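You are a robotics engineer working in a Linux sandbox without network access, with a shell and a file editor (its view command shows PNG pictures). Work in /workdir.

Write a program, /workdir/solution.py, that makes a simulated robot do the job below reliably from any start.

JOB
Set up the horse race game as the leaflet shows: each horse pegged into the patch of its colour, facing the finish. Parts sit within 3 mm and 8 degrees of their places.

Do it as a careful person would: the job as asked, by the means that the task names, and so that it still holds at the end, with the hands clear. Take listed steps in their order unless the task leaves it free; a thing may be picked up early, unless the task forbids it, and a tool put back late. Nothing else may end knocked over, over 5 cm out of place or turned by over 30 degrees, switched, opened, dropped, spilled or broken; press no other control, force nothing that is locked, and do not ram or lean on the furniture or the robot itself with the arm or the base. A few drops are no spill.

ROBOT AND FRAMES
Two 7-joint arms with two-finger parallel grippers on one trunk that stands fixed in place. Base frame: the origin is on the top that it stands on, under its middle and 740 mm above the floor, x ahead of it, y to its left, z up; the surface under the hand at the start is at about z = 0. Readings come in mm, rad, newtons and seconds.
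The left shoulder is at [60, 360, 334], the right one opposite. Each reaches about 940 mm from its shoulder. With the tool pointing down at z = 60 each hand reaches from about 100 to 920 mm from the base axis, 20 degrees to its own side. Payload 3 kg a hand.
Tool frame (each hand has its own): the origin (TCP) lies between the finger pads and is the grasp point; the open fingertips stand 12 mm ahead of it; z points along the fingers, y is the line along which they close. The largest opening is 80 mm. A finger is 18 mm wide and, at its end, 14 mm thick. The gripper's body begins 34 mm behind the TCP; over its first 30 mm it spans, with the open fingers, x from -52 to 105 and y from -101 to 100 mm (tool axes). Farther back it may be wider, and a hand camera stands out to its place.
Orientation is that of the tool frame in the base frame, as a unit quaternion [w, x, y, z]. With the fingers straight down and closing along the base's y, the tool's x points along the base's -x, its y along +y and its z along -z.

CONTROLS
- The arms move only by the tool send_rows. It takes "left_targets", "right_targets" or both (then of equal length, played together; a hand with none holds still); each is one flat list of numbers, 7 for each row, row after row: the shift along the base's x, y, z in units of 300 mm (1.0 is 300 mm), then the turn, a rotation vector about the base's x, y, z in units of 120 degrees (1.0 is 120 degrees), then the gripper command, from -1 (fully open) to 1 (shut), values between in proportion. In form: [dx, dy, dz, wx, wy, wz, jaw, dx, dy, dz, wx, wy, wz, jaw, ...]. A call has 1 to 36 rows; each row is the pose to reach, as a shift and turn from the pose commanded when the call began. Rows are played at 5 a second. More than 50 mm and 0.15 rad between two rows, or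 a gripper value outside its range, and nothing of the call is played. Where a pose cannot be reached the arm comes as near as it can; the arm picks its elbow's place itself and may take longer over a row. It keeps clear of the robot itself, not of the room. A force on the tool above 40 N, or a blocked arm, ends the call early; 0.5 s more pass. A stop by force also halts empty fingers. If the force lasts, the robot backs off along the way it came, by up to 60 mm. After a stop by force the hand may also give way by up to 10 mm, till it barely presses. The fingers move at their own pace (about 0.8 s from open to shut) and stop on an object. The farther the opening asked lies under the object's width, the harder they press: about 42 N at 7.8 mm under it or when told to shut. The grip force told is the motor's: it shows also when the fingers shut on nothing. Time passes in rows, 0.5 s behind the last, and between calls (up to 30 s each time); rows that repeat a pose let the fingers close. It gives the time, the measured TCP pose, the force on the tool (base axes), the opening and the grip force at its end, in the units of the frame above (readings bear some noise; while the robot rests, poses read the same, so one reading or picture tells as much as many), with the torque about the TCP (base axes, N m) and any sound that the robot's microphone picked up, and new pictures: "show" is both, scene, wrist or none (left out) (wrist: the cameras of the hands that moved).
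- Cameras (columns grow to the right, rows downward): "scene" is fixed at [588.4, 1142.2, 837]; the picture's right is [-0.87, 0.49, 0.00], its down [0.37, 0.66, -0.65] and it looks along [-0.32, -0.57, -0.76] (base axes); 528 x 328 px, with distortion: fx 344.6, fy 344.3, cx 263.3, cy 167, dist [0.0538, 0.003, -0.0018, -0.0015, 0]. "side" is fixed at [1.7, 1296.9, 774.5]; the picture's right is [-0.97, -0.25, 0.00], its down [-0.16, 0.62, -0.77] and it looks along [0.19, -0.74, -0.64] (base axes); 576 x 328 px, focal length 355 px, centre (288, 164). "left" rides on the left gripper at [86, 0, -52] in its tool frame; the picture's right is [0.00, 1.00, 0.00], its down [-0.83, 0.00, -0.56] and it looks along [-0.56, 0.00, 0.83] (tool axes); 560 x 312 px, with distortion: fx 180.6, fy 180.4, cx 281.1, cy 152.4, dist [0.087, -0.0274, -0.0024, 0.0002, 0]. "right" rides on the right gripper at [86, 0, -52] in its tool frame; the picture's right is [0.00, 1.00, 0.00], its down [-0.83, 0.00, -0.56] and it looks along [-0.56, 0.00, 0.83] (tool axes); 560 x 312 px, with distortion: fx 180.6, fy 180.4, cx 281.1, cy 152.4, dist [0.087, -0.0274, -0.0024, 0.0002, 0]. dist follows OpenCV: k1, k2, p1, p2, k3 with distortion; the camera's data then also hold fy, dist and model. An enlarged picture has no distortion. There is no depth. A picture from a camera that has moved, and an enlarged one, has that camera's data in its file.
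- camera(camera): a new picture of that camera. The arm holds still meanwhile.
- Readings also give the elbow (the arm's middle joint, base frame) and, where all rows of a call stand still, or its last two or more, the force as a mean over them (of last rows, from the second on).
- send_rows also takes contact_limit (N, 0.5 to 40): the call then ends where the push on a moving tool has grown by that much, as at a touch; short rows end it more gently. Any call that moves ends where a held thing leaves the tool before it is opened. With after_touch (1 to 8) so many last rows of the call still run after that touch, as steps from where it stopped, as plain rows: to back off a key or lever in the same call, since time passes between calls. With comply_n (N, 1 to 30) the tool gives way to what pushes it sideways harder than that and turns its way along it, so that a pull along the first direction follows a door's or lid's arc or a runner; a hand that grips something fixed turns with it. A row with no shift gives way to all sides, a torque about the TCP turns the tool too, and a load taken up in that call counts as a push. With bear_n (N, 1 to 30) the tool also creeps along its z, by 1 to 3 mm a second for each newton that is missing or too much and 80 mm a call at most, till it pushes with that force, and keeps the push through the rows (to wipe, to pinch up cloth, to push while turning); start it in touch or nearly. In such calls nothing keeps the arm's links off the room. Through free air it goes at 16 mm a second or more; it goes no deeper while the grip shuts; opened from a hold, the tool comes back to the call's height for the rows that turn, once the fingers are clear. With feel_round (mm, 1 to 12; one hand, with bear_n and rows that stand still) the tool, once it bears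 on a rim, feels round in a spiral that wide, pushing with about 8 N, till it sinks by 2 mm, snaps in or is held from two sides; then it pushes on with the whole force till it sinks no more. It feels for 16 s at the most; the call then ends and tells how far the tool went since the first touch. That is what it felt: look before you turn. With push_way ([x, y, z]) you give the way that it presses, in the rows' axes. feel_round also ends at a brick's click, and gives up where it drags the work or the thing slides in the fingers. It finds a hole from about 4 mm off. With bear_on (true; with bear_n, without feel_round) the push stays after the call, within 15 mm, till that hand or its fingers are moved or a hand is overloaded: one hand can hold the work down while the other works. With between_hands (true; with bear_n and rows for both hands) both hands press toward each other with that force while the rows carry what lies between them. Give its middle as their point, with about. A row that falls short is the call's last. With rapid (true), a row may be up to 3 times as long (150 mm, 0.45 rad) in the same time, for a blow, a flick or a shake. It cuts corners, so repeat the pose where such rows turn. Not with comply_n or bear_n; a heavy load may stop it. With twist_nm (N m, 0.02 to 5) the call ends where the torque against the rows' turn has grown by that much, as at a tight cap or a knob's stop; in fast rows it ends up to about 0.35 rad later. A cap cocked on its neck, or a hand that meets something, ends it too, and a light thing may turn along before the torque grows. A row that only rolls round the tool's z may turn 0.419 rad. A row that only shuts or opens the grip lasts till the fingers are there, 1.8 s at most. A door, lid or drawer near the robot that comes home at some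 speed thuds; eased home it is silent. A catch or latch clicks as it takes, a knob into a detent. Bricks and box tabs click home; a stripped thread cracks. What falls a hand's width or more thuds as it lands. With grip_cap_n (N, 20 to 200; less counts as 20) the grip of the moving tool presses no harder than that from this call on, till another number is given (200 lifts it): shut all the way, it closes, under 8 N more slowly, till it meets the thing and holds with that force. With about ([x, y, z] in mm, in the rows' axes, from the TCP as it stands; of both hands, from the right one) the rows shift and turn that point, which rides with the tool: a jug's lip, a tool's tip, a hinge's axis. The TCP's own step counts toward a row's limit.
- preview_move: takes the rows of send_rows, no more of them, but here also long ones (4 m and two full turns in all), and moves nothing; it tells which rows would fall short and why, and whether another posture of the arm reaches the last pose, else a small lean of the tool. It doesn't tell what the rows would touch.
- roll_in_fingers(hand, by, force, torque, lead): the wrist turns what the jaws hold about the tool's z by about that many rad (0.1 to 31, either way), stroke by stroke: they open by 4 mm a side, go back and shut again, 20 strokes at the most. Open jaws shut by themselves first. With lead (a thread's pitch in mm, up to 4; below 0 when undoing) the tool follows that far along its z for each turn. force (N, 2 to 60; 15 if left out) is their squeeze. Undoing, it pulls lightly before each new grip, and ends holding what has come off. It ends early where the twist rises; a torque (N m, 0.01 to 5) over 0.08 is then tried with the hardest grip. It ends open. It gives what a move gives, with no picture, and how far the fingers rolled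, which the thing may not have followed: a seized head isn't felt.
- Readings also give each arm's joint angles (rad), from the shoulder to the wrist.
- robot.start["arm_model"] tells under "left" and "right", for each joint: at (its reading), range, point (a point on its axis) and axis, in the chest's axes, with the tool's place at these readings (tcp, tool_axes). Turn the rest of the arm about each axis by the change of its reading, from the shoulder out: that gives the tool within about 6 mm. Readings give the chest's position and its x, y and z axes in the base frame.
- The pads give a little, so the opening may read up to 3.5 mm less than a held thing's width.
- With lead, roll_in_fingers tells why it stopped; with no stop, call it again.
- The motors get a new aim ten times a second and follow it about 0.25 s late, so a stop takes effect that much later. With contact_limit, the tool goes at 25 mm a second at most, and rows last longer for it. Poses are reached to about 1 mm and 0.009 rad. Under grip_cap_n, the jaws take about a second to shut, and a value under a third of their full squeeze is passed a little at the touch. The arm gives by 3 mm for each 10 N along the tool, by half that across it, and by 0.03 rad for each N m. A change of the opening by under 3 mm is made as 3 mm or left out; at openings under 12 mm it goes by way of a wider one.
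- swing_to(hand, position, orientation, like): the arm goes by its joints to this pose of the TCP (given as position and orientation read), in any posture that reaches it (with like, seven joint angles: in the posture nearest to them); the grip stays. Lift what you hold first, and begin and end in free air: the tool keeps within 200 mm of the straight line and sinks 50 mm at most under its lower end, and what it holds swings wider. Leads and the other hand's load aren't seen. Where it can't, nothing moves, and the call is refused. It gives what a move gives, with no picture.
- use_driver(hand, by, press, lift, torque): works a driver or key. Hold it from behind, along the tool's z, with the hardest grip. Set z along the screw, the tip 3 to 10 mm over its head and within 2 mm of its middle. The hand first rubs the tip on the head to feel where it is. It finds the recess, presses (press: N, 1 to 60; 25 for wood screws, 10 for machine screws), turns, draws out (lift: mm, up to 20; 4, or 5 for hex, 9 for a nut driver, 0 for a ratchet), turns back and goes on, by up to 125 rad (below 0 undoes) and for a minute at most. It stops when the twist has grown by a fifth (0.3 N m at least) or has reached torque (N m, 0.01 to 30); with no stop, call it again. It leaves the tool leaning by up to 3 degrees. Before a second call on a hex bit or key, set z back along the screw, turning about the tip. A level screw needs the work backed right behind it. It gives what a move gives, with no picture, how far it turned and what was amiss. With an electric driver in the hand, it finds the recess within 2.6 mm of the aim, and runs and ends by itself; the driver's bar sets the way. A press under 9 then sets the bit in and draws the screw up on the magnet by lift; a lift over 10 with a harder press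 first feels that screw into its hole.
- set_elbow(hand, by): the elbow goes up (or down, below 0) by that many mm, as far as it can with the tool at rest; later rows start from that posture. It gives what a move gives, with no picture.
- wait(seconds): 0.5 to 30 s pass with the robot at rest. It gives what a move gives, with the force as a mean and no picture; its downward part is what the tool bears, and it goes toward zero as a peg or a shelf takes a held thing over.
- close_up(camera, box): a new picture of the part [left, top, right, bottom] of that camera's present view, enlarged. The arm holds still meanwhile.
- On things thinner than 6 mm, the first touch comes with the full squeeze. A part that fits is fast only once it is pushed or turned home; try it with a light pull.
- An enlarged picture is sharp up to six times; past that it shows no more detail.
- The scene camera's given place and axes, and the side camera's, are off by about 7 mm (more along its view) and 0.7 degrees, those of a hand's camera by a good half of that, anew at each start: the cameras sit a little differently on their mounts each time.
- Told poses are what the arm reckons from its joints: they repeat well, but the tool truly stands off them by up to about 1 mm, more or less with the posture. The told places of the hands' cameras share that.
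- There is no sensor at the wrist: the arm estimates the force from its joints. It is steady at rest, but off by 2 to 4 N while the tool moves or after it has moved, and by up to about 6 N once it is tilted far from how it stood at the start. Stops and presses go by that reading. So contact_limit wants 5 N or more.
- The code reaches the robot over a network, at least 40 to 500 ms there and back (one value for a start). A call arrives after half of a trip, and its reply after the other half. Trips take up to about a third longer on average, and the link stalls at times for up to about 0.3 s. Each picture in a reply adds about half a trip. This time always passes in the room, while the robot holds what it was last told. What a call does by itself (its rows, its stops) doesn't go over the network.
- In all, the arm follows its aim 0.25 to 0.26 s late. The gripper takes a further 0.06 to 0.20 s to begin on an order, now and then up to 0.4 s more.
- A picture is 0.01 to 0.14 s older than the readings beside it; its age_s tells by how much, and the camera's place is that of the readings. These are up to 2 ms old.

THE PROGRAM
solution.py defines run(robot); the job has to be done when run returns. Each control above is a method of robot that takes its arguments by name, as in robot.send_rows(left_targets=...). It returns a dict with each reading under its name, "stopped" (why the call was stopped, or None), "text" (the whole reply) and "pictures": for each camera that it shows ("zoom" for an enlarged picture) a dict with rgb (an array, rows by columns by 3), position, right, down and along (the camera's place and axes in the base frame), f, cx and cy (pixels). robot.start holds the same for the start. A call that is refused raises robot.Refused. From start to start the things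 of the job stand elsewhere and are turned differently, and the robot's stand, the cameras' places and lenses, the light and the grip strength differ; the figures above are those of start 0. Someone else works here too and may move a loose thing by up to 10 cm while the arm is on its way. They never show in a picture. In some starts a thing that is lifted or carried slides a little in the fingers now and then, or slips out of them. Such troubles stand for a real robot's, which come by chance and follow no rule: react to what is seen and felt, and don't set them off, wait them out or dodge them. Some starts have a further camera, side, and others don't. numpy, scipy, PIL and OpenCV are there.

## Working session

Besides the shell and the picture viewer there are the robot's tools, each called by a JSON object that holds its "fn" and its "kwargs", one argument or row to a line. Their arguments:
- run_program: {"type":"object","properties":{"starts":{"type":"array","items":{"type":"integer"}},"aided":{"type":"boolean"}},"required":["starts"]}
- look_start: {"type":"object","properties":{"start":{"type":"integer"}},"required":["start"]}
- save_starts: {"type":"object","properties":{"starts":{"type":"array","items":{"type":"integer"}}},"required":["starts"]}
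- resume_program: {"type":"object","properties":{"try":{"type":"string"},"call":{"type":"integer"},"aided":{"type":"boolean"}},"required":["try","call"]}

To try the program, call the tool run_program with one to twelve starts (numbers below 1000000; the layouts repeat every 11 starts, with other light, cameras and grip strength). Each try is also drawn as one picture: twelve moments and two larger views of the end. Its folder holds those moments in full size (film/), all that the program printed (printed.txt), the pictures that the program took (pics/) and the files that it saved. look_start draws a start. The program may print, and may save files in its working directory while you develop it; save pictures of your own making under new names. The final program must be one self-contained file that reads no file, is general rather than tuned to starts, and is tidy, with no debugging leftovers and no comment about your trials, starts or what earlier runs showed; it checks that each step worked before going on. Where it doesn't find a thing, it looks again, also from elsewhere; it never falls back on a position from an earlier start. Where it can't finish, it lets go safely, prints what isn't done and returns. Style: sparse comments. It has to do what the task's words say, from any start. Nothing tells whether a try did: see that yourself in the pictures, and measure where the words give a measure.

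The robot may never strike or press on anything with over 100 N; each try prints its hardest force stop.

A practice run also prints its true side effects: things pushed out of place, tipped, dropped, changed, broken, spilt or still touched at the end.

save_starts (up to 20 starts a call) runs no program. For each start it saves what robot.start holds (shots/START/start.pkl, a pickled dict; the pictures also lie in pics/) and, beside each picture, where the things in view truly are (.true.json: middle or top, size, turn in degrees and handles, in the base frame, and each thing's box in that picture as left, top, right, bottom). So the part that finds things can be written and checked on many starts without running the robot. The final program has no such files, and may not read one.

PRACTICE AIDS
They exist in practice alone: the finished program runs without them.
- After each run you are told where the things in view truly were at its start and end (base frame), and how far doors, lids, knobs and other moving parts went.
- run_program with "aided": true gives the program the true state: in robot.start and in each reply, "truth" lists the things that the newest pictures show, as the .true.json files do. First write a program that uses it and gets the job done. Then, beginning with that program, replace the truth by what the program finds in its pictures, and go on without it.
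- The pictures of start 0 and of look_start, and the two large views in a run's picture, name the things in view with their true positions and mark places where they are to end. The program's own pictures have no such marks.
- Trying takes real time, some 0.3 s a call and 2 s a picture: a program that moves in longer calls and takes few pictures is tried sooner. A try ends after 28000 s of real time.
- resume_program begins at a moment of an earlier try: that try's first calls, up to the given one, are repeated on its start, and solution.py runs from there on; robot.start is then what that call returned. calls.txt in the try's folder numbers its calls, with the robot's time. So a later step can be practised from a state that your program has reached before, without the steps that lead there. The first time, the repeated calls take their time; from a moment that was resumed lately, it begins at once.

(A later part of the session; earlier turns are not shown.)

```bash
cd /workdir; ls src dev runs | head -120; wc -l src/*; cat dev/mk.sh; cat dev/dragtest.py
```

```text
dev:
O.pkl
base.py
boardfit.py
both.sh
c1.py
c2.py
cache
data.py
dragtest.py
drops.py
e1.py
e2.py
e3.py
e4.py
e5.py
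e6.py
e7.py
e8.py
e9.py
ed.py
g.png
g1.png
g1.py
g2.png
g2.py
g3.png
grid.py
kin.py
l1.py
lib.py
listtruth.py
m010.pkl
m1.py
m2.py
m3.py
m_left.png
m_scene.png
mk.sh
mont.py
n1.py
n2.py
n3.py
n4.py
n5.py
p1.py
p2.py
p3.py
p4.py
p5.py
p6.py
p7.py
probe.py
probe2.py
probe3.py
probe4.py
probe5.py
r1.py
r2.py
r3.py
r4.py
r5.py
r6.py
r7.py
r8.py
r9.py
rec.py
replay.py
rp1.py
s1.py
s10.py
s11.py
s2.py
s3.py
s4.py
s5.py
s6.py
s7.py
s8.py
s9.py
show.py
snap.py
snapcode.py
st.py
t1.py
t2.py
t3.py
t4.py
t5.py
t6.py
t_kin.py
u1.py
u2.py
u3.py
u4.py
u5.py
u6.py
util.py
v1.py
v2.py
world.py
wrap.py

runs:
002_start1
003_start2
004_start2
005_start2
006_start2
007_start10
008_start10
009_start10
010_start0
011_start0
011_start8
012_start1
012_start19
012_start2
012_start5
012_start7
   147 src/a_geometry.py
   119 src/b2_models.py
   157 src/b_shapes.py
   117 src/c_kinematics.py
   114 src/d2_matching.py
   139 src/d_vision.py
   297 src/e_motion.py
   132 src/f_cell.py
   119 src/g_finding.py
   301 src/h_planning.py
   258 src/i_survey.py
   367 src/j_job.py
  2267 total
#!/bin/sh
cd /workdir; cat src/a_geometry.py src/b_shapes.py src/b2_models.py src/c_kinematics.py src/d_vision.py src/d2_matching.py src/g_finding.py src/e_motion.py src/f_cell.py src/h_planning.py src/i_survey.py src/j_job.py "$@" > solution.py


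def _run(robot):
    cell = Cell(robot); get_ready(cell)
    part = min(cell.parts, key=lambda p: p.centre[2]); LOG('part', part.name, part.centre)
    for tilt, way in ((0, (50, 0, 0)), (20, (0, 50, 0)), (45, (-50, 0, 0)), (30, (0, -50, 0))):
        ds = drags(cell, part); LOG(len(ds))
        st = next(s for s in ds if abs(angle(s.T[:3, 2], -Z_AXIS) - tilt) < 2 and clear_share(cell, part, s, np.array(way, float)) == 1)
        before = part.centre; shove(cell, part, st._replace(closing=shift(*way))); hunt(cell, part)
        LOG('MOVED', tilt, way, part.centre - before, heading(part.T[:3, 0]))
```

```bash
cd /workdir; cat src/j_job.py
```

```text
# ---------------------------------------------------------------- handling the parts

TOUCH, MOST_SHOVES = 8, 6
HELD_FAST, HELD_LOOSELY = (1, .6, 1, .8, .5, .8), (5, .6, 5, .8, 8, .8)


def inspect(arm, part):
    """Fits a resting part to a new picture, in each pose that it was thought to have: the picture, and its pose or None.

    Less will do for a part that was doubted and then found again.
    """
    shape, finds = part.shape, [Find(max(BORNE_OUT - .12 * part.is_sure, .52 - .08 * part.doubts), None)]
    view = arm.look(shape.corners(part.T, 18))
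    for guess in [part.T] + part.rivals:
        T, support = refine(shape, guess, [view], on_level(shape, guess, .6), blockers=arm.cell.obstructions(part))
        if shape.offset(T, guess) < 8:
            finds.append(Find(support - .03 * (guess is not part.T), T))
    part.rivals = []
    return view, ranked(finds)[0].T


def gauge(arm, view, pressed=False):
    """Measures how the held part lies between the fingers, which counts as changed only where that fits clearly better.

    A part that was just pressed down may have turned about the pads, but hardly slid along them.
    """
    part, blockers = arm.load, arm.cell.obstructions(arm.load)

    def fit(slack, x=0, z=0, pitch=0):
        start = view.tool @ shift(x, 0, z) @ turn("y", pitch) @ arm.grasp
        T, support = refine(part.shape, start, [view], slack, view.tool, blockers=blockers)
        return support, inv(view.tool) @ T

    support, hold = fit(HELD_FAST)
    if pressed:
        fits = [fit(HELD_FAST, pitch=pitch) for pitch in (-9, -6, -3, 3, 6, 9)]
    else:
        fits = [fit(HELD_LOOSELY, *slip) for slip in [np.zeros(3), *np.diag([4, 4, 7]), *-np.diag([4, 4, 7])]]
    if support < BORNE_OUT + .1 * (not pressed):
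        fits += [fit(HELD_LOOSELY, *slip) for slip in lattice((0, -9, 9), (0, -9, 9, 18), (0, -14, 14, -28, 28))]
    better, slid = max(fits, key=lambda pair: pair[0])
    if better > max(support + .06, BORNE_OUT):
        arm.take(part, slid)
    elif support > BORNE_OUT:
        arm.hold = hold
    part.T, arm.is_gauged = arm.T @ arm.hold, max(support, better) > BORNE_OUT
    return max(support, better)


def close_on(arm, hold):
    """Shuts the fingers; True if what they have is as wide as meant."""
    opening = arm.opening
    arm.grip(0)
    if abs(arm.width - hold.width) < 4.5:
        return True
    arm.grip(opening)
    return False


def pick(cell, part, station):
    arm = station.arm
    arm.other.park()
    arm.grip(station.opening)
    arm.approach(station.q, up=RISE)
    view, seen = inspect(arm, part)
    if seen is None:
        part.doubts += 1
        if part.doubts > 2:
            arm.barred.append(station.q)
        return hunt(cell, part, [view])
    if part.shape.offset(seen, part.T) > 8:
        part.T = seen
        return
    target = seen @ inv(part.T) @ station.T @ inv(view.tool) @ arm.T
    across = (station.T if part.shape.is_round else part.T @ inv(station.hold.T))[:3, 1]
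    way_in = shift(*22 * unit(Z_AXIS - across[2] * across))
    touched = arm.slide(shift(z=RISE - 30) @ way_in @ target, way_in @ target, target, contact_limit=TOUCH)
    if touched and arm.T[2, 3] > target[2, 3] + 2:
        arm.rise(1.5)
    short = max(0, arm.T[2, 3] - target[2, 3])
    if short > 7 or not close_on(arm, station.hold):
        arm.rise(RISE)
        arm.barred.append(station.q)
        part.known = False
        raise Halt(f"the {part.name} was missed")
    arm.take(part, inv(shift(z=short) @ target) @ target @ station.hold.T)
    for margin in (12, 40):
        arm.rise(RISE)
        if gauge(arm, arm.look(part.shape.corners(part.T, margin))) > BORNE_OUT:
            break


def hand_over(cell, part, meeting):
    giver, taker = meeting.giver, meeting.taker
    taker.park()
    taker.grip(meeting.hold.width + 14)
    giver.approach(meeting.giving)
    taker.approach(meeting.taking, back=BACK_OFF)
    planned = giver.hold
    gauge(giver, giver.look(part.shape.corners(part.T, 12)))
    if part.shape.offset(planned, giver.hold) > 5:
        return
    view = taker.look(part.shape.corners(part.T, 15))
    seen, support = refine(part.shape, part.T, [view], (2, 2, 2, .6, .6, .6), giver.T)
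    target = (seen if support > BORNE_OUT else part.T) @ inv(planned) @ meeting.T @ inv(view.tool) @ taker.T
    taker.slide(target @ shift(z=8 - BACK_OFF), target, contact_limit=TOUCH)
    if np.linalg.norm((taker.T - target)[:3, 3]) > 3.5 or not close_on(taker, meeting.hold):
        taker.slide(taker.T @ shift(z=-BACK_OFF), contact_limit=2 * TOUCH)
        taker.barred.append(meeting.taking)
        raise Halt(f"the {part.name} was not handed over")
    giver.load = None
    taker.take(part, inv(meeting.T) @ planned)
    giver.grip(giver.width + 11)
    giver.slide(giver.T @ shift(z=-BACK_OFF), contact_limit=2 * TOUCH)
    giver.park()
    gauge(taker, taker.look(part.shape.corners(part.T, 12)))


def aim(arm, seat):
    """The tool pose that brings the held part to a pose on the board, by one picture of both."""
    cell, part = arm.cell, arm.load
    view = arm.look(np.vstack([part.shape.corners(part.T, 6), part.shape.corners(cell.board.T @ seat, 30)]))
    gauge(arm, view)
    blockers = cell.part_solids()
    board, support = refine(BOARD, cell.board.T, [view], (5, 5, 1, .15, .15, 2), blockers=blockers, most=900)
    if support < BORNE_OUT or np.linalg.norm(((board - cell.board.T) @ seat)[:3, 3]) > BOARD_DRIFT:
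        arm.rise(RISE)
        find_board(cell)
        raise Halt("the board was not where it had been")
    cell.move_floor(cell.board, levelled(board, cell.board.T[2, 3]))
    return board @ seat @ inv(arm.hold) @ inv(view.tool) @ arm.T


def height_over(arm, target):
    """How far the higher end of the held part is from being down."""
    ends = apply(arm.hold, arm.load.shape.corners())
    return (apply(arm.T, ends) - apply(target, ends))[:, 2].max()


def insert(arm, target, seat):
    """Lowers the held part onto its place, feeling for the holes if it stands on their rims; True once it is down."""
    part, hold = arm.load, arm.hold
    arm.slide(shift(z=PEG + 3) @ target, shift(z=-4) @ target, step=4, contact_limit=6)
    landed = height_over(arm, target)
    if arm.is_gauged and 3 < landed < PEG + 8:
        arm.feel_down()
    if not -8 < height_over(arm, target) < max(6, landed - PEG + 2):
        return False
    view = arm.look(part.shape.corners(part.T, 12))
    seen, support = refine(part.shape, seat, [view], SEAT_SLACK, seat, blockers=arm.cell.obstructions(part))
    is_seen_down = support > max(BORNE_OUT, gauge(arm, view, pressed=True) - .05) and part.shape.offset(seen, seat) < 3.5
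    return is_seen_down or part.shape.offset(hold, arm.hold) < 5


def push_home(arm, closing):
    """Turns a fence that stands ajar about its one peg, between loosened fingers, till the other peg drops in."""
    arm.load = None
    arm.grip(19)
    home = closing @ arm.T
    arm.slide(shift(*6 * unit((home - arm.T)[:3, 3])) @ home, step=2, contact_limit=6)
    arm.slide(home, step=3)


def release(arm, opening):
    arm.load = None
    arm.grip(opening)
    arm.rise(RISE)


def place(cell, part, slot, station):
    arm = station.arm
    seat = inv(cell.board.T) @ station.T @ station.hold.T
    arm.other.park()
    arm.approach(station.q, up=RISE)
    target = aim(arm, seat)
    for _ in range(3):
        if part.shape.offset(station.hold.T, arm.hold) > 5:
            return arm.rise(max(0, target[2, 3] + RISE - arm.T[2, 3]))
        arm.slide(shift(z=max(0, PEG + 5 - height_over(arm, target))) @ arm.T, shift(z=PEG + 9) @ target, contact_limit=2 * TOUCH)
        target = aim(arm, seat)
        if insert(arm, target, cell.board.T @ slot):
            if station.closing is not EYE:
                push_home(arm, station.closing)
            release(arm, station.opening + 6 * (station.closing is not EYE))
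            part.T = cell.board.T @ slot
            part.known = check_seat(cell, part, part.T, [arm.look(part.shape.corners(part.T, 18))])
            if not cell.is_seated(part):
                raise Halt(f"the {part.name} is not seen to be down")
            return
    arm.rise(RISE)
    arm.barred.append(station.q)
    raise Halt(f"the {part.name} did not go in")


def set_aside(cell, arm):
    """Lays the held part down on a free spot of the table, if it can in a way in which it rests."""
    part, things, opening = arm.load, cell.solids(arm.load), min(80, arm.width + 14)
    spots, rng = table_spots(cell), np.random.default_rng(len(arm.barred))
    spots = spots[clearance(cell.leaflet.solids() + KEEP_OFF, spots, 100) > 70]
    hanging = shift(z=2 + arm.outline()[:, 2].max()) @ DOWNWARD @ arm.hold
    for rests in (resting_poses(part.shape, [0]), [hanging]):
        poses = np.array([shift(x, y) @ turn("z", rng.uniform(0, 360)) @ rng.choice(rests) @ rng.choice(part.shape.symmetries)
                          for x, y, _ in rng.choice(spots, 3000)])
        tools = poses @ inv(arm.hold)
        free = (tools[:, 2, 2] < -.4) & (clearance(things[1:], apply(poses, part.shape.hull)).min(1) > 20)
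        tools = tools[free & (clearance(things, apply(tools, hand_points(opening, fine=False))).min(1) > 1)][:200]
        q, cost = arm.free_postures(tools, shift(z=RISE) @ tools, things, arm.other.berth(arm.other.rest))
        if np.isfinite(cost).any():
            arm.other.park()
            arm.approach(q[cost.argmin()], up=RISE)
            return put_down(arm)
    raise Halt(f"there is no room to lay down the {part.name}")


def put_down(arm):
    """Lowers the held part till it bears on something, and lets go."""
    part = arm.load
    arm.slide(shift(z=-apply(part.T, part.shape.hull)[:, 2].min() - 5) @ arm.T, contact_limit=6)
    part.known = False
    release(arm, min(80, arm.width + 14))


def shove(cell, part, station):
    """Moves a part along with the shut fingers, set behind it or bearing lightly on its top."""
    arm, way = station.arm, unit(station.closing[:3, 3])
    arm.other.park()
    arm.grip(0)
    arm.approach(station.q, up=RISE)
    view, seen = inspect(arm, part)
    if seen is None and not part.is_sure:
        part.not_at.append(part.centre)
        return hunt(cell, part, [view])
    if seen is not None and part.shape.offset(seen, part.T) > 8:
        part.T = seen
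        return
    moved, on_top = np.zeros(3) if seen is None else apply(seen, part.shape.centre) - part.centre, station.hold is ON_TOP
    moved = moved - 4 * Z_AXIS if on_top else (moved @ way) * way
    start, part.known = shift(*moved) @ station.T @ inv(view.tool) @ arm.T, False
    arm.slide(shift(z=30) @ start, start, contact_limit=TOUCH)
    if arm.T[2, 3] < start[2, 3] + (9 if on_top else 2.5):
        start = shift(z=-2.5 * on_top) @ arm.T
        arm.slide(start, station.closing @ start, contact_limit=TOUCH + 12 * on_top)
        part.T = shift(*(arm.T - start)[:2, 3]) @ part.T
        if not on_top:
            arm.slide(shift(*-4 * way) @ arm.T)
    arm.rise(RISE)


# ---------------------------------------------------------------- the job

def choose(cell, parts, goal):
    """That one of the parts that is easiest to bring to the goal, and the way; those on or right by the board come first."""
    strays = [part for part in parts if clearance(cell.board.solids(), part.centre, 50) < 40 and part.shoves < MOST_SHOVES]
    best = None
    for part in sorted(strays or parts, key=lambda part: np.linalg.norm(part.centre - goal[:3, 3])):
        if best is None or best[0] > HANDOVER_COST + 2:
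            way = *plan(cell, part, goal), part
            best = min(best or way, way, key=lambda way: way[0])
    return best[2], best[1]


def make_room(cell, part, goal):
    """Moves a part that has no way to its goal, or one that is in the way there, to where it is easier to handle."""
    blocked = not leavings(cell, part, goal, holds_of(part.shape), cell.arms, 2)
    spot = goal[:3, 3] if blocked else part.centre
    near = [other for other in cell.loose() if clearance(other.solids(), spot, 200) < 110 and other.shoves < MOST_SHOVES]
    for other in sorted(near, key=lambda other: clearance(other.solids(), spot, 200) + 30 * other.shoves):
        other.shoves += 1
        for station in takings(cell, other, holds_of(other.shape), 2)[:1]:
            pick(cell, other, station)
            return set_aside(cell, station.arm) if station.arm.load else None
        station = shoving(cell, other)
        if station:
            return shove(cell, other, station)
    part.known = False
    raise Stuck(f"there is no way to bring the {part.name} to its place")


def advance(cell, name, slot):
    """Takes the next step towards having a part in this slot."""
    for part in cell.parts:
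        if part.T is not None and not part.known:
            attempt(hunt, cell, part)
            return
    parts, goal = [part for part in cell.parts if part.name == name and not cell.is_seated(part)], cell.board.T @ slot
    if any(arm.load not in parts + [None] for arm in cell.arms):
        return empty_hands(cell)
    if name == "beam" and "post" in dict(cell.unfilled()):
        raise Stuck("the posts are not up")
    if not any(part.known for part in parts):
        return hunt(cell, parts[0])
    part, steps = choose(cell, [part for part in parts if cell.holder(part)] or [part for part in parts if part.known], goal)
    if not steps and cell.holder(part):
        set_aside(cell, cell.holder(part))
    elif not steps:
        make_room(cell, part, goal)
    elif not cell.holder(part):
        pick(cell, part, steps[0])
    elif len(steps) > 2:
        hand_over(cell, part, steps[1])
    else:
        place(cell, part, slot, steps[1])


def attempt(step, *arguments):
    """Takes a step, and gives the trouble that ended it, if any."""
    try:
        step(*arguments)
    except Halt as trouble:
        print("Setback:", trouble)
        return trouble
    return None


def empty_hands(cell):
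    for arm in cell.arms:
        for _ in range(3):
            if arm.load:
                attempt(set_aside, cell, arm)
        if arm.load:
            attempt(put_down, arm)


def fill(cell, name, slot):
    """Works at a slot till it is filled or too much has gone wrong, starting afresh with empty hands now and then."""
    for _ in range(3):
        for arm in cell.arms:
            arm.barred.clear()
        setbacks = []
        for _ in range(24):
            if not cell.is_filled(name, slot) and len(setbacks) < 4 and not any(isinstance(trouble, Stuck) for trouble in setbacks):
                setbacks += filter(None, [attempt(advance, cell, name, slot)])
        empty_hands(cell)
        if Lost in map(type, setbacks):
            return


def review(cell):
    """Checks the board and each part on it from above, and from other sides what is left in doubt."""
    slots, views = {part: inv(cell.board.T) @ part.T for part in cell.parts if cell.is_seated(part)}, []
    for _ in range(3):
        for view in tour(cell, np.array([part.centre for part in slots]), views) if slots else ():
            confirm_board(cell, view)
            views.append(view)
        for part, slot in slots.items():
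            part.known = check_seat(cell, part, cell.board.T @ slot, views)
        slots = {part: slot for part, slot in slots.items() if not cell.is_seated(part)}


def run(robot):
    cell = Cell(robot)
    try:
        get_ready(cell)
        for _ in range(4):
            for name, slot in cell.unfilled():
                fill(cell, name, slot)
            attempt(review, cell)
            if not cell.unfilled():
                break
    except (Halt, robot.Refused) as trouble:
        print("Stopped:", trouble)
    for arm in cell.arms:
        attempt(arm.park)
    undone = ", ".join(name for name, _ in cell.unfilled())
    print(f"Not set up: {undone}" if undone else "The game is set up.")
```

```bash
cd /workdir; cat src/h_planning.py
```

```text
# ---------------------------------------------------------------- choosing grips

# A hold is the part's pose in the tool frame; a station is where and how an arm takes or leaves the part.
Hold = namedtuple("Hold", "T width cost")
Station = namedtuple("Station", "cost arm hold T q opening closing")
Meeting = namedtuple("Meeting", "giver giving taker taking hold T")
RISE, BACK_OFF, HANDOVER_COST = 60, 55, 5
AJAR, PUSH_GAP = 15, 6
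BEHIND, ON_TOP = Hold(EYE, 0, 0), Hold(EYE, 0, 0)

# Closing axis, middle of the gripped spot, width there and a cost.
GRIP_SPOTS = {
    HORSE: [(s * axis, *rest) for s in (1, -1) for axis, *rest in (
        (Y_AXIS, (0, 0, 22), 10, 0), (Y_AXIS, (-10, 0, 23), 10, .5), (Y_AXIS, (10, 0, 24), 10, .4), (Y_AXIS, (17, 0, 31), 10, 1.5),
        (X_AXIS, (0, 0, 22), 62, 1.5), (X_AXIS, (0, 0, -1), 50, .5), (Z_AXIS, (-3, 0, 15), 30.5, 1.5))],
    FENCE: [(Y_AXIS, (x, 0, z), width, cost + (z - 19) / 20) for z in (19, 25)
            for x, width, cost in ((0, 10, .1), (-24, 8, 0), (24, 8, 0), (-48, 10, 1.5), (48, 10, 1.5))]
    + [(Z_AXIS, (0, 0, 15), 30, .5), (Z_AXIS, (-30, 0, 18.5), 20, .3), (Z_AXIS, (30, 0, 18.5), 20, .3)],
    CUP: [(Y_AXIS, (0, 0, 32), 25.6, 0), (Y_AXIS, (0, 0, 2), 22, .5)],
    POST: [(Y_AXIS, (0, 0, z), 14, cost) for z, cost in ((18, .5), (32, .2), (46, 0), (57, 0), (67, .3))],
    BEAM: [(axis, (x, 0, z), width, abs(x) / 100) for axis, z, width in ((Y_AXIS, 14, 16), (Z_AXIS, 13, 26))
           for x in (-75, -55, -30, 0, 30, 55, 75)]}
# Roll and yaw by which the hand may be askew to the part, from square on to bold.
SKEWS = [[(0, 0)], list(lattice((0, -4, 4, -8, 8), (0,))), [*lattice((0, -8, 8, -16, 16), (0, -15, 15, -30, 30)), *lattice((-25, 25, -35, 35), (0,))]]


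@functools.cache
def holds_of(shape):
    holds = []
    for axis, centre, width, cost in GRIP_SPOTS[shape]:
        tools = np.array([frame(axis, np.roll(np.abs(axis), 1), centre) @ turn("y", a) @ shift(z=-depth)
                          for a, depth in lattice(np.arange(0, 360, 15), (0, 4.5, 8.5) + (13,) * bool(axis[2]))])
        X = apply(inv(tools), shape.skin[::3])
        free = np.minimum(clearance(PALM, X, 5) - 3.5, clearance(fingers(width + 1), X, 1)).min(1) > 0
        holds += [Hold(inv(T), width, cost + (np.linalg.norm(T[:3, 3] - centre) / 8) ** 2) for T in tools[free]]
    return holds


def is_watchable(shape, hold):
    """Whether the hand's camera has an end of the held part in view."""
    d = apply(inv(CAMERA) @ hold, np.array([(x, 0, shape.hi[2]) for x in (shape.lo[0], shape.hi[0])]))
    return shape is not BEAM or (np.abs(d[:, 1]) < .72 * d[:, 2]).any()


def crowding(gap, least):
    return np.where(gap < least, np.inf, 2 * (1 - np.minimum(gap, 9) / 9) ** 2)


def hand_cost(cell, part, tools, opening):
    """A cost for each tool pose that grows as the hand nears anything but the part."""
    X = apply(tools, hand_points(opening))
    others = [apply(other.T, other.shape.hull) for other in cell.parts if other is not part and other.T is not None]
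    others = np.vstack(others + [np.zeros((0, 3))])
    others = others[np.linalg.norm(others - tools[:, :3, 3].mean(0), axis=1) < 240]
    return (crowding(clearance([TABLE] + cell.floors(), X, 9).min(1), 1.2) / 2 + crowding(clearance(cell.fixtures(), X, 9).min(1), 1.5)
            + crowding(clearance(PALM + fingers(opening), apply(inv(tools), others), 9).min(1, initial=9), 1.5))


def askew(tools, pivots, roll, yaw):
    turns = Rotation.from_rotvec(np.radians(yaw) * Z_AXIS) * Rotation.from_rotvec(np.radians(roll) * unit(np.cross(tools[:, :3, 1], Z_AXIS)))
    out = tools.copy()
    out[:, :3, :3], out[:, :3, 3] = turns.as_matrix() @ tools[:, :3, :3], pivots + turns.apply(tools[:, :3, 3] - pivots)
    return out


def approaches(cell, part, T, holds, skews, placing):
    """The free tool poses from above for the part at T: rows of cost, hold number, pose and opening."""
    square = T @ part.shape.symmetries[:, None] @ inv(np.array([hold.T for hold in holds]))
    slant = np.abs(square[..., 2, 1])
    turns, which = np.nonzero((square[..., 2, 2] < -.45) & (slant < np.clip(slant.min(0) + .05, .2, .2 if placing else .72)))
    square, found = square[turns, which], []
    widths = np.array([hold.width for hold in holds])[which]
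    for roll, yaw in skews if len(square) else ():
        tools = askew(square, (T if placing else square)[..., :3, 3], roll, yaw)
        cost = abs(roll) / (3 if placing else 5) + abs(yaw) / 8 + 3 * (1 + tools[:, 2, 2]) + placing * 10 * (tools[:, 2, 2] + .68).clip(0)
        cost += 8 * (np.abs(square[:, 2, 1]) - .2).clip(0)
        wanted = apply(tools, hand_points(10, fine=False))[..., 2].min(1) > 1
        for width, (spare, price) in itertools.product(set(widths), ((7, 0),) if placing else ((14, 0), (7, .8))):
            rows, opening = np.flatnonzero(wanted & (widths == width)), min(80, width + spare + .6 * abs(yaw) + .3 * abs(roll) * (not placing))
            if len(rows) and (roll or yaw) and not placing:
                rows = rows[clearance(PALM + fingers(opening), apply(inv(tools[rows]) @ T, part.shape.skin[::5]), 3).min(1) > 2]
            for i, near in zip(rows, hand_cost(cell, part, tools[rows], opening)) if len(rows) else ():
                wanted[i] = near > .8
                if near < np.inf:
                    found.append((cost[i] + near + price, which[i], tools[i], opening))
    return found


def stations(cell, part, found, holds, arms, closing=EYE):
    """For each arm and hold the best of the approaches, the cheapest first. Closing is a move that has to follow."""
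    best, tools = {}, np.array([row[2] for row in found])
    for arm in arms if found else ():
        q, strain = arm.free_postures(closing @ tools, shift(z=RISE) @ tools, cell.solids(part), arm.other.berth(arm.other.rest))
        totals = strain + arm.reluctance + [row[0] + HANDOVER_COST * (closing is not EYE) for row in found]
        for i in np.argsort(totals)[:np.isfinite(totals).sum()]:
            _, number, tool, opening = found[i]
            best.setdefault((arm, number), Station(totals[i], arm, holds[number], tool, q[i], opening, closing))
    return sorted(best.values(), key=lambda station: station.cost + station.hold.cost)


def takings(cell, part, holds, boldness):
    pegged = clearance(cell.floors(), apply(part.T, part.shape.hull)).min() < -5
    skews = SKEWS[min(boldness, 2 - pegged) * (not part.shape.is_round)]
    return stations(cell, part, approaches(cell, part, part.T, holds, skews, False), holds, cell.arms)


def hinged_leavings(cell, fence, goal, holds, arms, end):
    """Ways to set a fence ajar, with the peg at one end in its hole, and then to push its other end home."""
    reach = end * PEG_REACH[FENCE]
    yaw = end * AJAR * np.sign((inv(cell.board.T) @ goal)[1, 3])
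    T = goal @ shift(reach) @ turn("z", yaw) @ shift(z=3) @ turn("y", end * 4.2) @ shift(-reach)
    if clearance(cell.part_solids(fence), apply(T, FENCE.hull)).min() < 3:
        return []
    free, home = (apply(place, np.array([-1.1 * reach, 0, 25])) * [1, 1, 0] for place in (T, goal))
    closing = shift(*home) @ turn("z", yaw / 2) @ shift(*-free)
    found = [(cost, number, tool, opening) for cost, number, tool, opening in approaches(cell, fence, T, holds, SKEWS[0], True)
             if np.linalg.norm((tool[:3, 3] - free)[:2]) < 9 and hand_cost(cell, fence, closing @ tool[None], opening + 6) < np.inf]
    return stations(cell, fence, found, holds, arms, closing)


def leavings(cell, part, goal, holds, arms, boldness):
    strays = [solid for other in cell.loose() if other is not part for solid in other.solids()]
    if clearance(strays, apply(goal, part.shape.skin[::5])).min() < 2:
        return []
    skews = SKEWS[min(boldness, 1) * (not part.shape.is_round)]
    found = stations(cell, part, approaches(cell, part, goal, holds, skews, True), holds, arms)
    if part.shape is FENCE and boldness and not any(station.cost < HANDOVER_COST + 2 for station in found):
        found += [station for end in (1, -1) for station in hinged_leavings(cell, part, goal, holds, arms, end)]
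    return sorted(found, key=lambda station: station.cost + station.hold.cost)


def sharing_costs(shape, first, seconds):
    """How well each second hold goes with the first: costs, and the second's tool pose in the first's frame."""
    tools = first.T @ shape.symmetries[::1 + shape.is_round, None] @ inv(np.array([hold.T for hold in seconds]))
    mine, gap = PALM + fingers(first.width + 10), np.zeros(tools.shape[:2])
    apart = np.linalg.norm(tools[..., :3, 3] - 150 * tools[..., :3, 2] + 150 * Z_AXIS, axis=-1) > 150
    for width in {hold.width for hold in seconds}:
        rows = np.array([hold.width == width for hold in seconds]) & apart
        gap[rows] = clearance(mine, apply(tools[rows], hand_points(width + 14, fine=False)), 15).min(1, initial=15)
    cost = 1.5 * crowding(gap * .6, 2.5) + .6 * np.abs(tools[..., 2, 2] + .2)
    return cost.min(0), tools[cost.argmin(0), np.arange(len(seconds))]


def meeting(cell, part, giver, first, second, relative):
    """Postures in which the giver, with the first hold, can pass the part on, or None."""
    taker = giver.other
    sweeps = [relative @ shift(z=-back) for back in (0, 15, 35)] + [shift(z=back) @ relative for back in (15, 35)]
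    if clearance(PALM + fingers(first.width + 10), apply(np.array(sweeps), hand_points(second.width + 14))).min() < 3.5:
        return None
    wrists = np.array([-200 * Z_AXIS, apply(relative, -200 * Z_AXIS)])
    across = unit(wrists[1] - wrists[0]) * np.sign(taker.chain.shoulder[1])
    middle = relative[:3, 3] / 2
    up = wrists.mean(0) - middle + [1, .1, 0]
    local = inv(frame(across, unit(up - (up @ across) * across), middle))
    board = cell.board.T[1, 3]
    places = lattice((300, 390, 480), np.linspace(0, .8 * board, 2 + int(abs(board) / 150)), (190, 260, 340), (-35, 0, 35), (0, 35, 70))
    tools = np.array([shift(x, y, z) @ turn("z", yaw) @ turn("y", -pitch) @ local for x, y, z, yaw, pitch in places])
    solids = cell.solids(part)
    giving, cost = giver.free_postures(tools, tools @ shift(z=-BACK_OFF), solids, [])
    taking, strain = taker.free_postures(tools @ relative, tools @ relative @ shift(z=-BACK_OFF), solids, [])
    cost = .5 * (cost + strain) + (places[:, 2] - 190) / 200 + np.abs(places[:, 1] - board) / 500
    laden = np.vstack([hand_points(first.width + 10, fine=False), apply(first.T, part.shape.hull)])
    for i in np.argsort(cost)[:min(40, np.isfinite(cost).sum())]:
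        sides = (giver, giving[i], laden, taking[i]), (taker, taking[i], hand_points(second.width + 14, fine=False), giving[i])
        if all(arm.room(q, points, solids + STAND + arm.other.links(opposite)[:WRIST + 2])[0] > 22 for arm, q, points, opposite in sides):
            return Meeting(giver, giving[i], taker, taking[i], second, relative)
    return None


def relays(cell, part, starts, ends):
    """Ways from a start to an end by one or two hand-overs: their costs, ends and hand-overs, the cheapest first."""
    shape, holds, ways = part.shape, holds_of(part.shape), []
    for start in starts[:30]:
        others = [end for end in ends if end.arm is not start.arm][:60]
        for end, cost, relative in zip(others, *sharing_costs(shape, start.hold, [end.hold for end in others])) if others else ():
            ways.append((HANDOVER_COST + cost + end.hold.cost, start, end, [(start.arm, start.hold, end.hold, relative)]))
    if min((way[0] + way[1].cost + way[2].cost for way in ways), default=np.inf) > 3.2 * HANDOVER_COST:
        prices = np.array([hold.cost for hold in holds])
        for arm in cell.arms:
            firsts, lasts = ([(s, *sharing_costs(shape, s.hold, holds)) for s in [s for s in side if s.arm is arm][:10]] for side in (starts, ends))
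            for (start, there, outward), (end, back, inward) in itertools.product(firsts, lasts):
                i = np.argmin(there + back + prices)
                steps = [(arm, start.hold, holds[i], outward[i]), (arm.other, holds[i], end.hold, inv(inward[i]))]
                ways.append((2 * HANDOVER_COST + there[i] + back[i] + prices[i] + end.hold.cost, start, end, steps))
    ways = [(cost + start.cost + start.hold.cost + end.cost, start, end, steps) for cost, start, end, steps in ways]
    return sorted((way for way in ways if way[0] < np.inf), key=lambda way: way[0])


def plan(cell, part, goal):
    """The cheapest way to bring the part to its goal: its cost and the stations and meetings on it, none if there is no way."""
    holds, holder, best = holds_of(part.shape), cell.holder(part), (np.inf, [])
    for boldness, enough in enumerate((7, 30, 0)):
        if holder:
            starts = [Station(0, holder, holder.held(), None, None, None, None)]
            ends = leavings(cell, part, goal, [starts[0].hold], [holder], boldness)
        else:
            starts, ends = takings(cell, part, holds, boldness), []
        if not ends or ends[0].cost > 2 * HANDOVER_COST:
            ends += leavings(cell, part, goal, [hold for hold in holds if is_watchable(part.shape, hold.T)], cell.arms, boldness)
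        direct = [(start.cost + start.hold.cost + end.cost, [start, end]) for start in starts for end in ends
                  if start.arm is end.arm and start.hold is end.hold]
        best = min(direct + [best], key=lambda way: way[0])
        for cost, start, end, steps in relays(cell, part, starts, ends)[:12] if boldness and best[0] > 2 * HANDOVER_COST else ():
            meetings = [meeting(cell, part, *step) for step in steps] if cost < best[0] else [None]
            if all(meetings):
                best = cost, [start, *meetings, end]
        if best[0] < enough:
            break
    return best


def slides(cell, part):
    """Level shifts by which the part can be pushed over what it lies on, the shortest first."""
    X, floors, found = apply(part.T, part.shape.hull), cell.floors(), []
    limits = [(solid, min(solid.distance(X).min() - 3, 1)) for solid in cell.solids(part)[1:] + STAND]
    for bearing in np.radians(heading(cell.board.T[:3, 0]) + np.arange(0, 360, 2.5)):
        steps = np.arange(0, 400, 8)[:, None] * [np.cos(bearing), np.sin(bearing), 0]
        feet = (part.centre + steps) * [1, 1, 0] + Z_AXIS
        free = ((clearance(floors, feet) < 0) | (clearance(floors, feet[0]) > 0)) & (feet[:, 0] >= min(feet[0, 0], 60))
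        for solid, least in limits:
            free &= clearance([solid], X + steps[:, None], 2).min(1) > least
        found += list(steps[np.logical_and.accumulate(free)][3:])
    return sorted(found, key=np.linalg.norm)


def tips_at(spot, yaw, tilt):
    """The tool pose that has the lowest edge of the shut fingers at a spot."""
    return shift(*spot) @ turn("z", yaw) @ DOWNWARD @ turn("y", tilt) @ shift(9 * np.sign(tilt), 0, -12)


def touches(cell, part, tools, costs, hold):
    """The stations for those poses of the shut fingers that are free, the cheapest first."""
    costs = costs + hand_cost(cell, part, np.array(tools), 0) if tools else np.zeros(0)
    found = [(costs[i], i, tools[i], 0) for i in np.flatnonzero(costs < np.inf)]
    return stations(cell, part, found, [hold] * len(tools), cell.arms)


def pushes(cell, part, way):
    """The ways to set the shut fingers down behind the part so as to push it this way."""
    track = shift(*part.centre[:2]) @ turn("z", heading(way))
    X, tools, costs = apply(inv(track) @ part.T, part.shape.skin[::3]), [], []
    for aside, level, yaw, tilt in lattice((0, -14, 14), (3, 13, BOARD_HEIGHT + 3), np.arange(0, 360, 15), np.arange(-60, 61, 15)):
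        T = tips_at((0, aside, level), yaw, tilt)
        low = apply(T, hand_points(0))
        low = low[low[:, 2] < max(X[:, 2].max(), level) + 3]
        ahead = X[(X[:, 1] > low[:, 1].min() - 4) & (X[:, 1] < low[:, 1].max() + 4) & (X[:, 2] > level + 1)]
        if len(ahead) > 5:
            tools.append(track @ shift(ahead[:, 0].min() - low[:, 0].max() - PUSH_GAP) @ T)
            costs.append(abs(aside) / 4 + level / 20 + abs(tilt) / 30 + 1.5 * abs(np.sin(np.radians(2 * yaw))))
    return touches(cell, part, tools, costs, BEHIND)


def drags(cell, part):
    """The ways to set the shut fingers on top of a part that lies flat, so as to draw it along."""
    X, spots = apply(part.T, part.shape.skin), []
    top = X[(part.shape.normals @ part.T[2, :3] > .95) & (X[:, 2] > X[:, 2].max() - 5) & (np.ptp(X[:, 2]) < 28)]
    breadth = (np.linalg.norm(top[:, None] - top, axis=-1) < 7).sum(1)
    for i in np.argsort(-breadth):
        if breadth[i] > breadth.max() / 2 and all(np.linalg.norm(top[i] - spot) > max(11, part.shape.size / 9) for spot in spots):
            spots.append(top[i])
    ways = list(itertools.product(spots, range(0, 360, 15), (0, -10, 10, -20, 20, -30, 30, -45, 45)))
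    costs = [np.linalg.norm(spot - part.centre) / 20 + abs(tilt) / 30 for spot, _, tilt in ways]
    return touches(cell, part, [tips_at(*way) for way in ways], costs, ON_TOP)


def clear_share(cell, part, push, step):
    """How much of this shift the pushing arm can make while it stays clear."""
    arm, shares, hand = push.arm, span(0, 1, 15 / np.linalg.norm(step)), hand_points(0, fine=False)
    tools, track = np.array([shift(*share * step) @ push.T for share in shares]), [push.q]
    for T in tools[np.logical_and.accumulate(hand_cost(cell, part, tools, 0) < np.inf)][1:]:
        q = arm.nearest_posture(T, track[-1])
        if q is None or arm.travel(q, track[-1]) > .6 or arm.moved(q, RISE) is None:
            break
        track.append(q)
    gaps = np.minimum(arm.room(track, hand[:0], cell.solids(part)), arm.room(track, hand, arm.other.berth(arm.other.rest)))
    return shares[:len(track)][np.logical_and.accumulate(gaps > 2)].max(initial=0)


def shoving(cell, part):
    """How to push or draw a part that can't be gripped to where it can, or at least has more room; or None."""
    home, goals, best, from_above = part.T, [], (np.inf, None), drags(cell, part)
    lengthwise = heading(home[:3, (part.shape.hi - part.shape.lo).argmax()])
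    for step in slides(cell, part):
        length = np.linalg.norm(step)
        if all(length / 40 < price + 12 and np.linalg.norm(step - other) > 20 + length / 8 for price, other in goals):
            part.T = shift(*step) @ home
            grips = [grip.cost + grip.hold.cost for grip in takings(cell, part, holds_of(part.shape), 0)]
            room = clearance(cell.leaflet.solids() + KEEP_OFF, part.centre, 130) + clearance(cell.part_solids(part), part.centre, 50)
            slant = abs(np.sin(2 * np.radians(heading(step) - lengthwise)))
            goals.append((length / 40 + min(grips + [40 - room / 8]) + 3 - room / 60 + 3 * slant, step))
    part.T = home
    for price, step in sorted(goals, key=lambda goal: goal[0])[:40]:
        step = step + PUSH_GAP * unit(step)
        for push in from_above[:30] + pushes(cell, part, step)[:30] if price + 1 < best[0] else ():
            share = clear_share(cell, part, push, step) if price + push.cost < best[0] else 0
            cost = price + push.cost + (share < 1) * (16 - 12 * share)
            if share * np.linalg.norm(step) > 20 + PUSH_GAP and cost < best[0]:
                best = cost, push._replace(closing=shift(*share * step))
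    return best[1]
```

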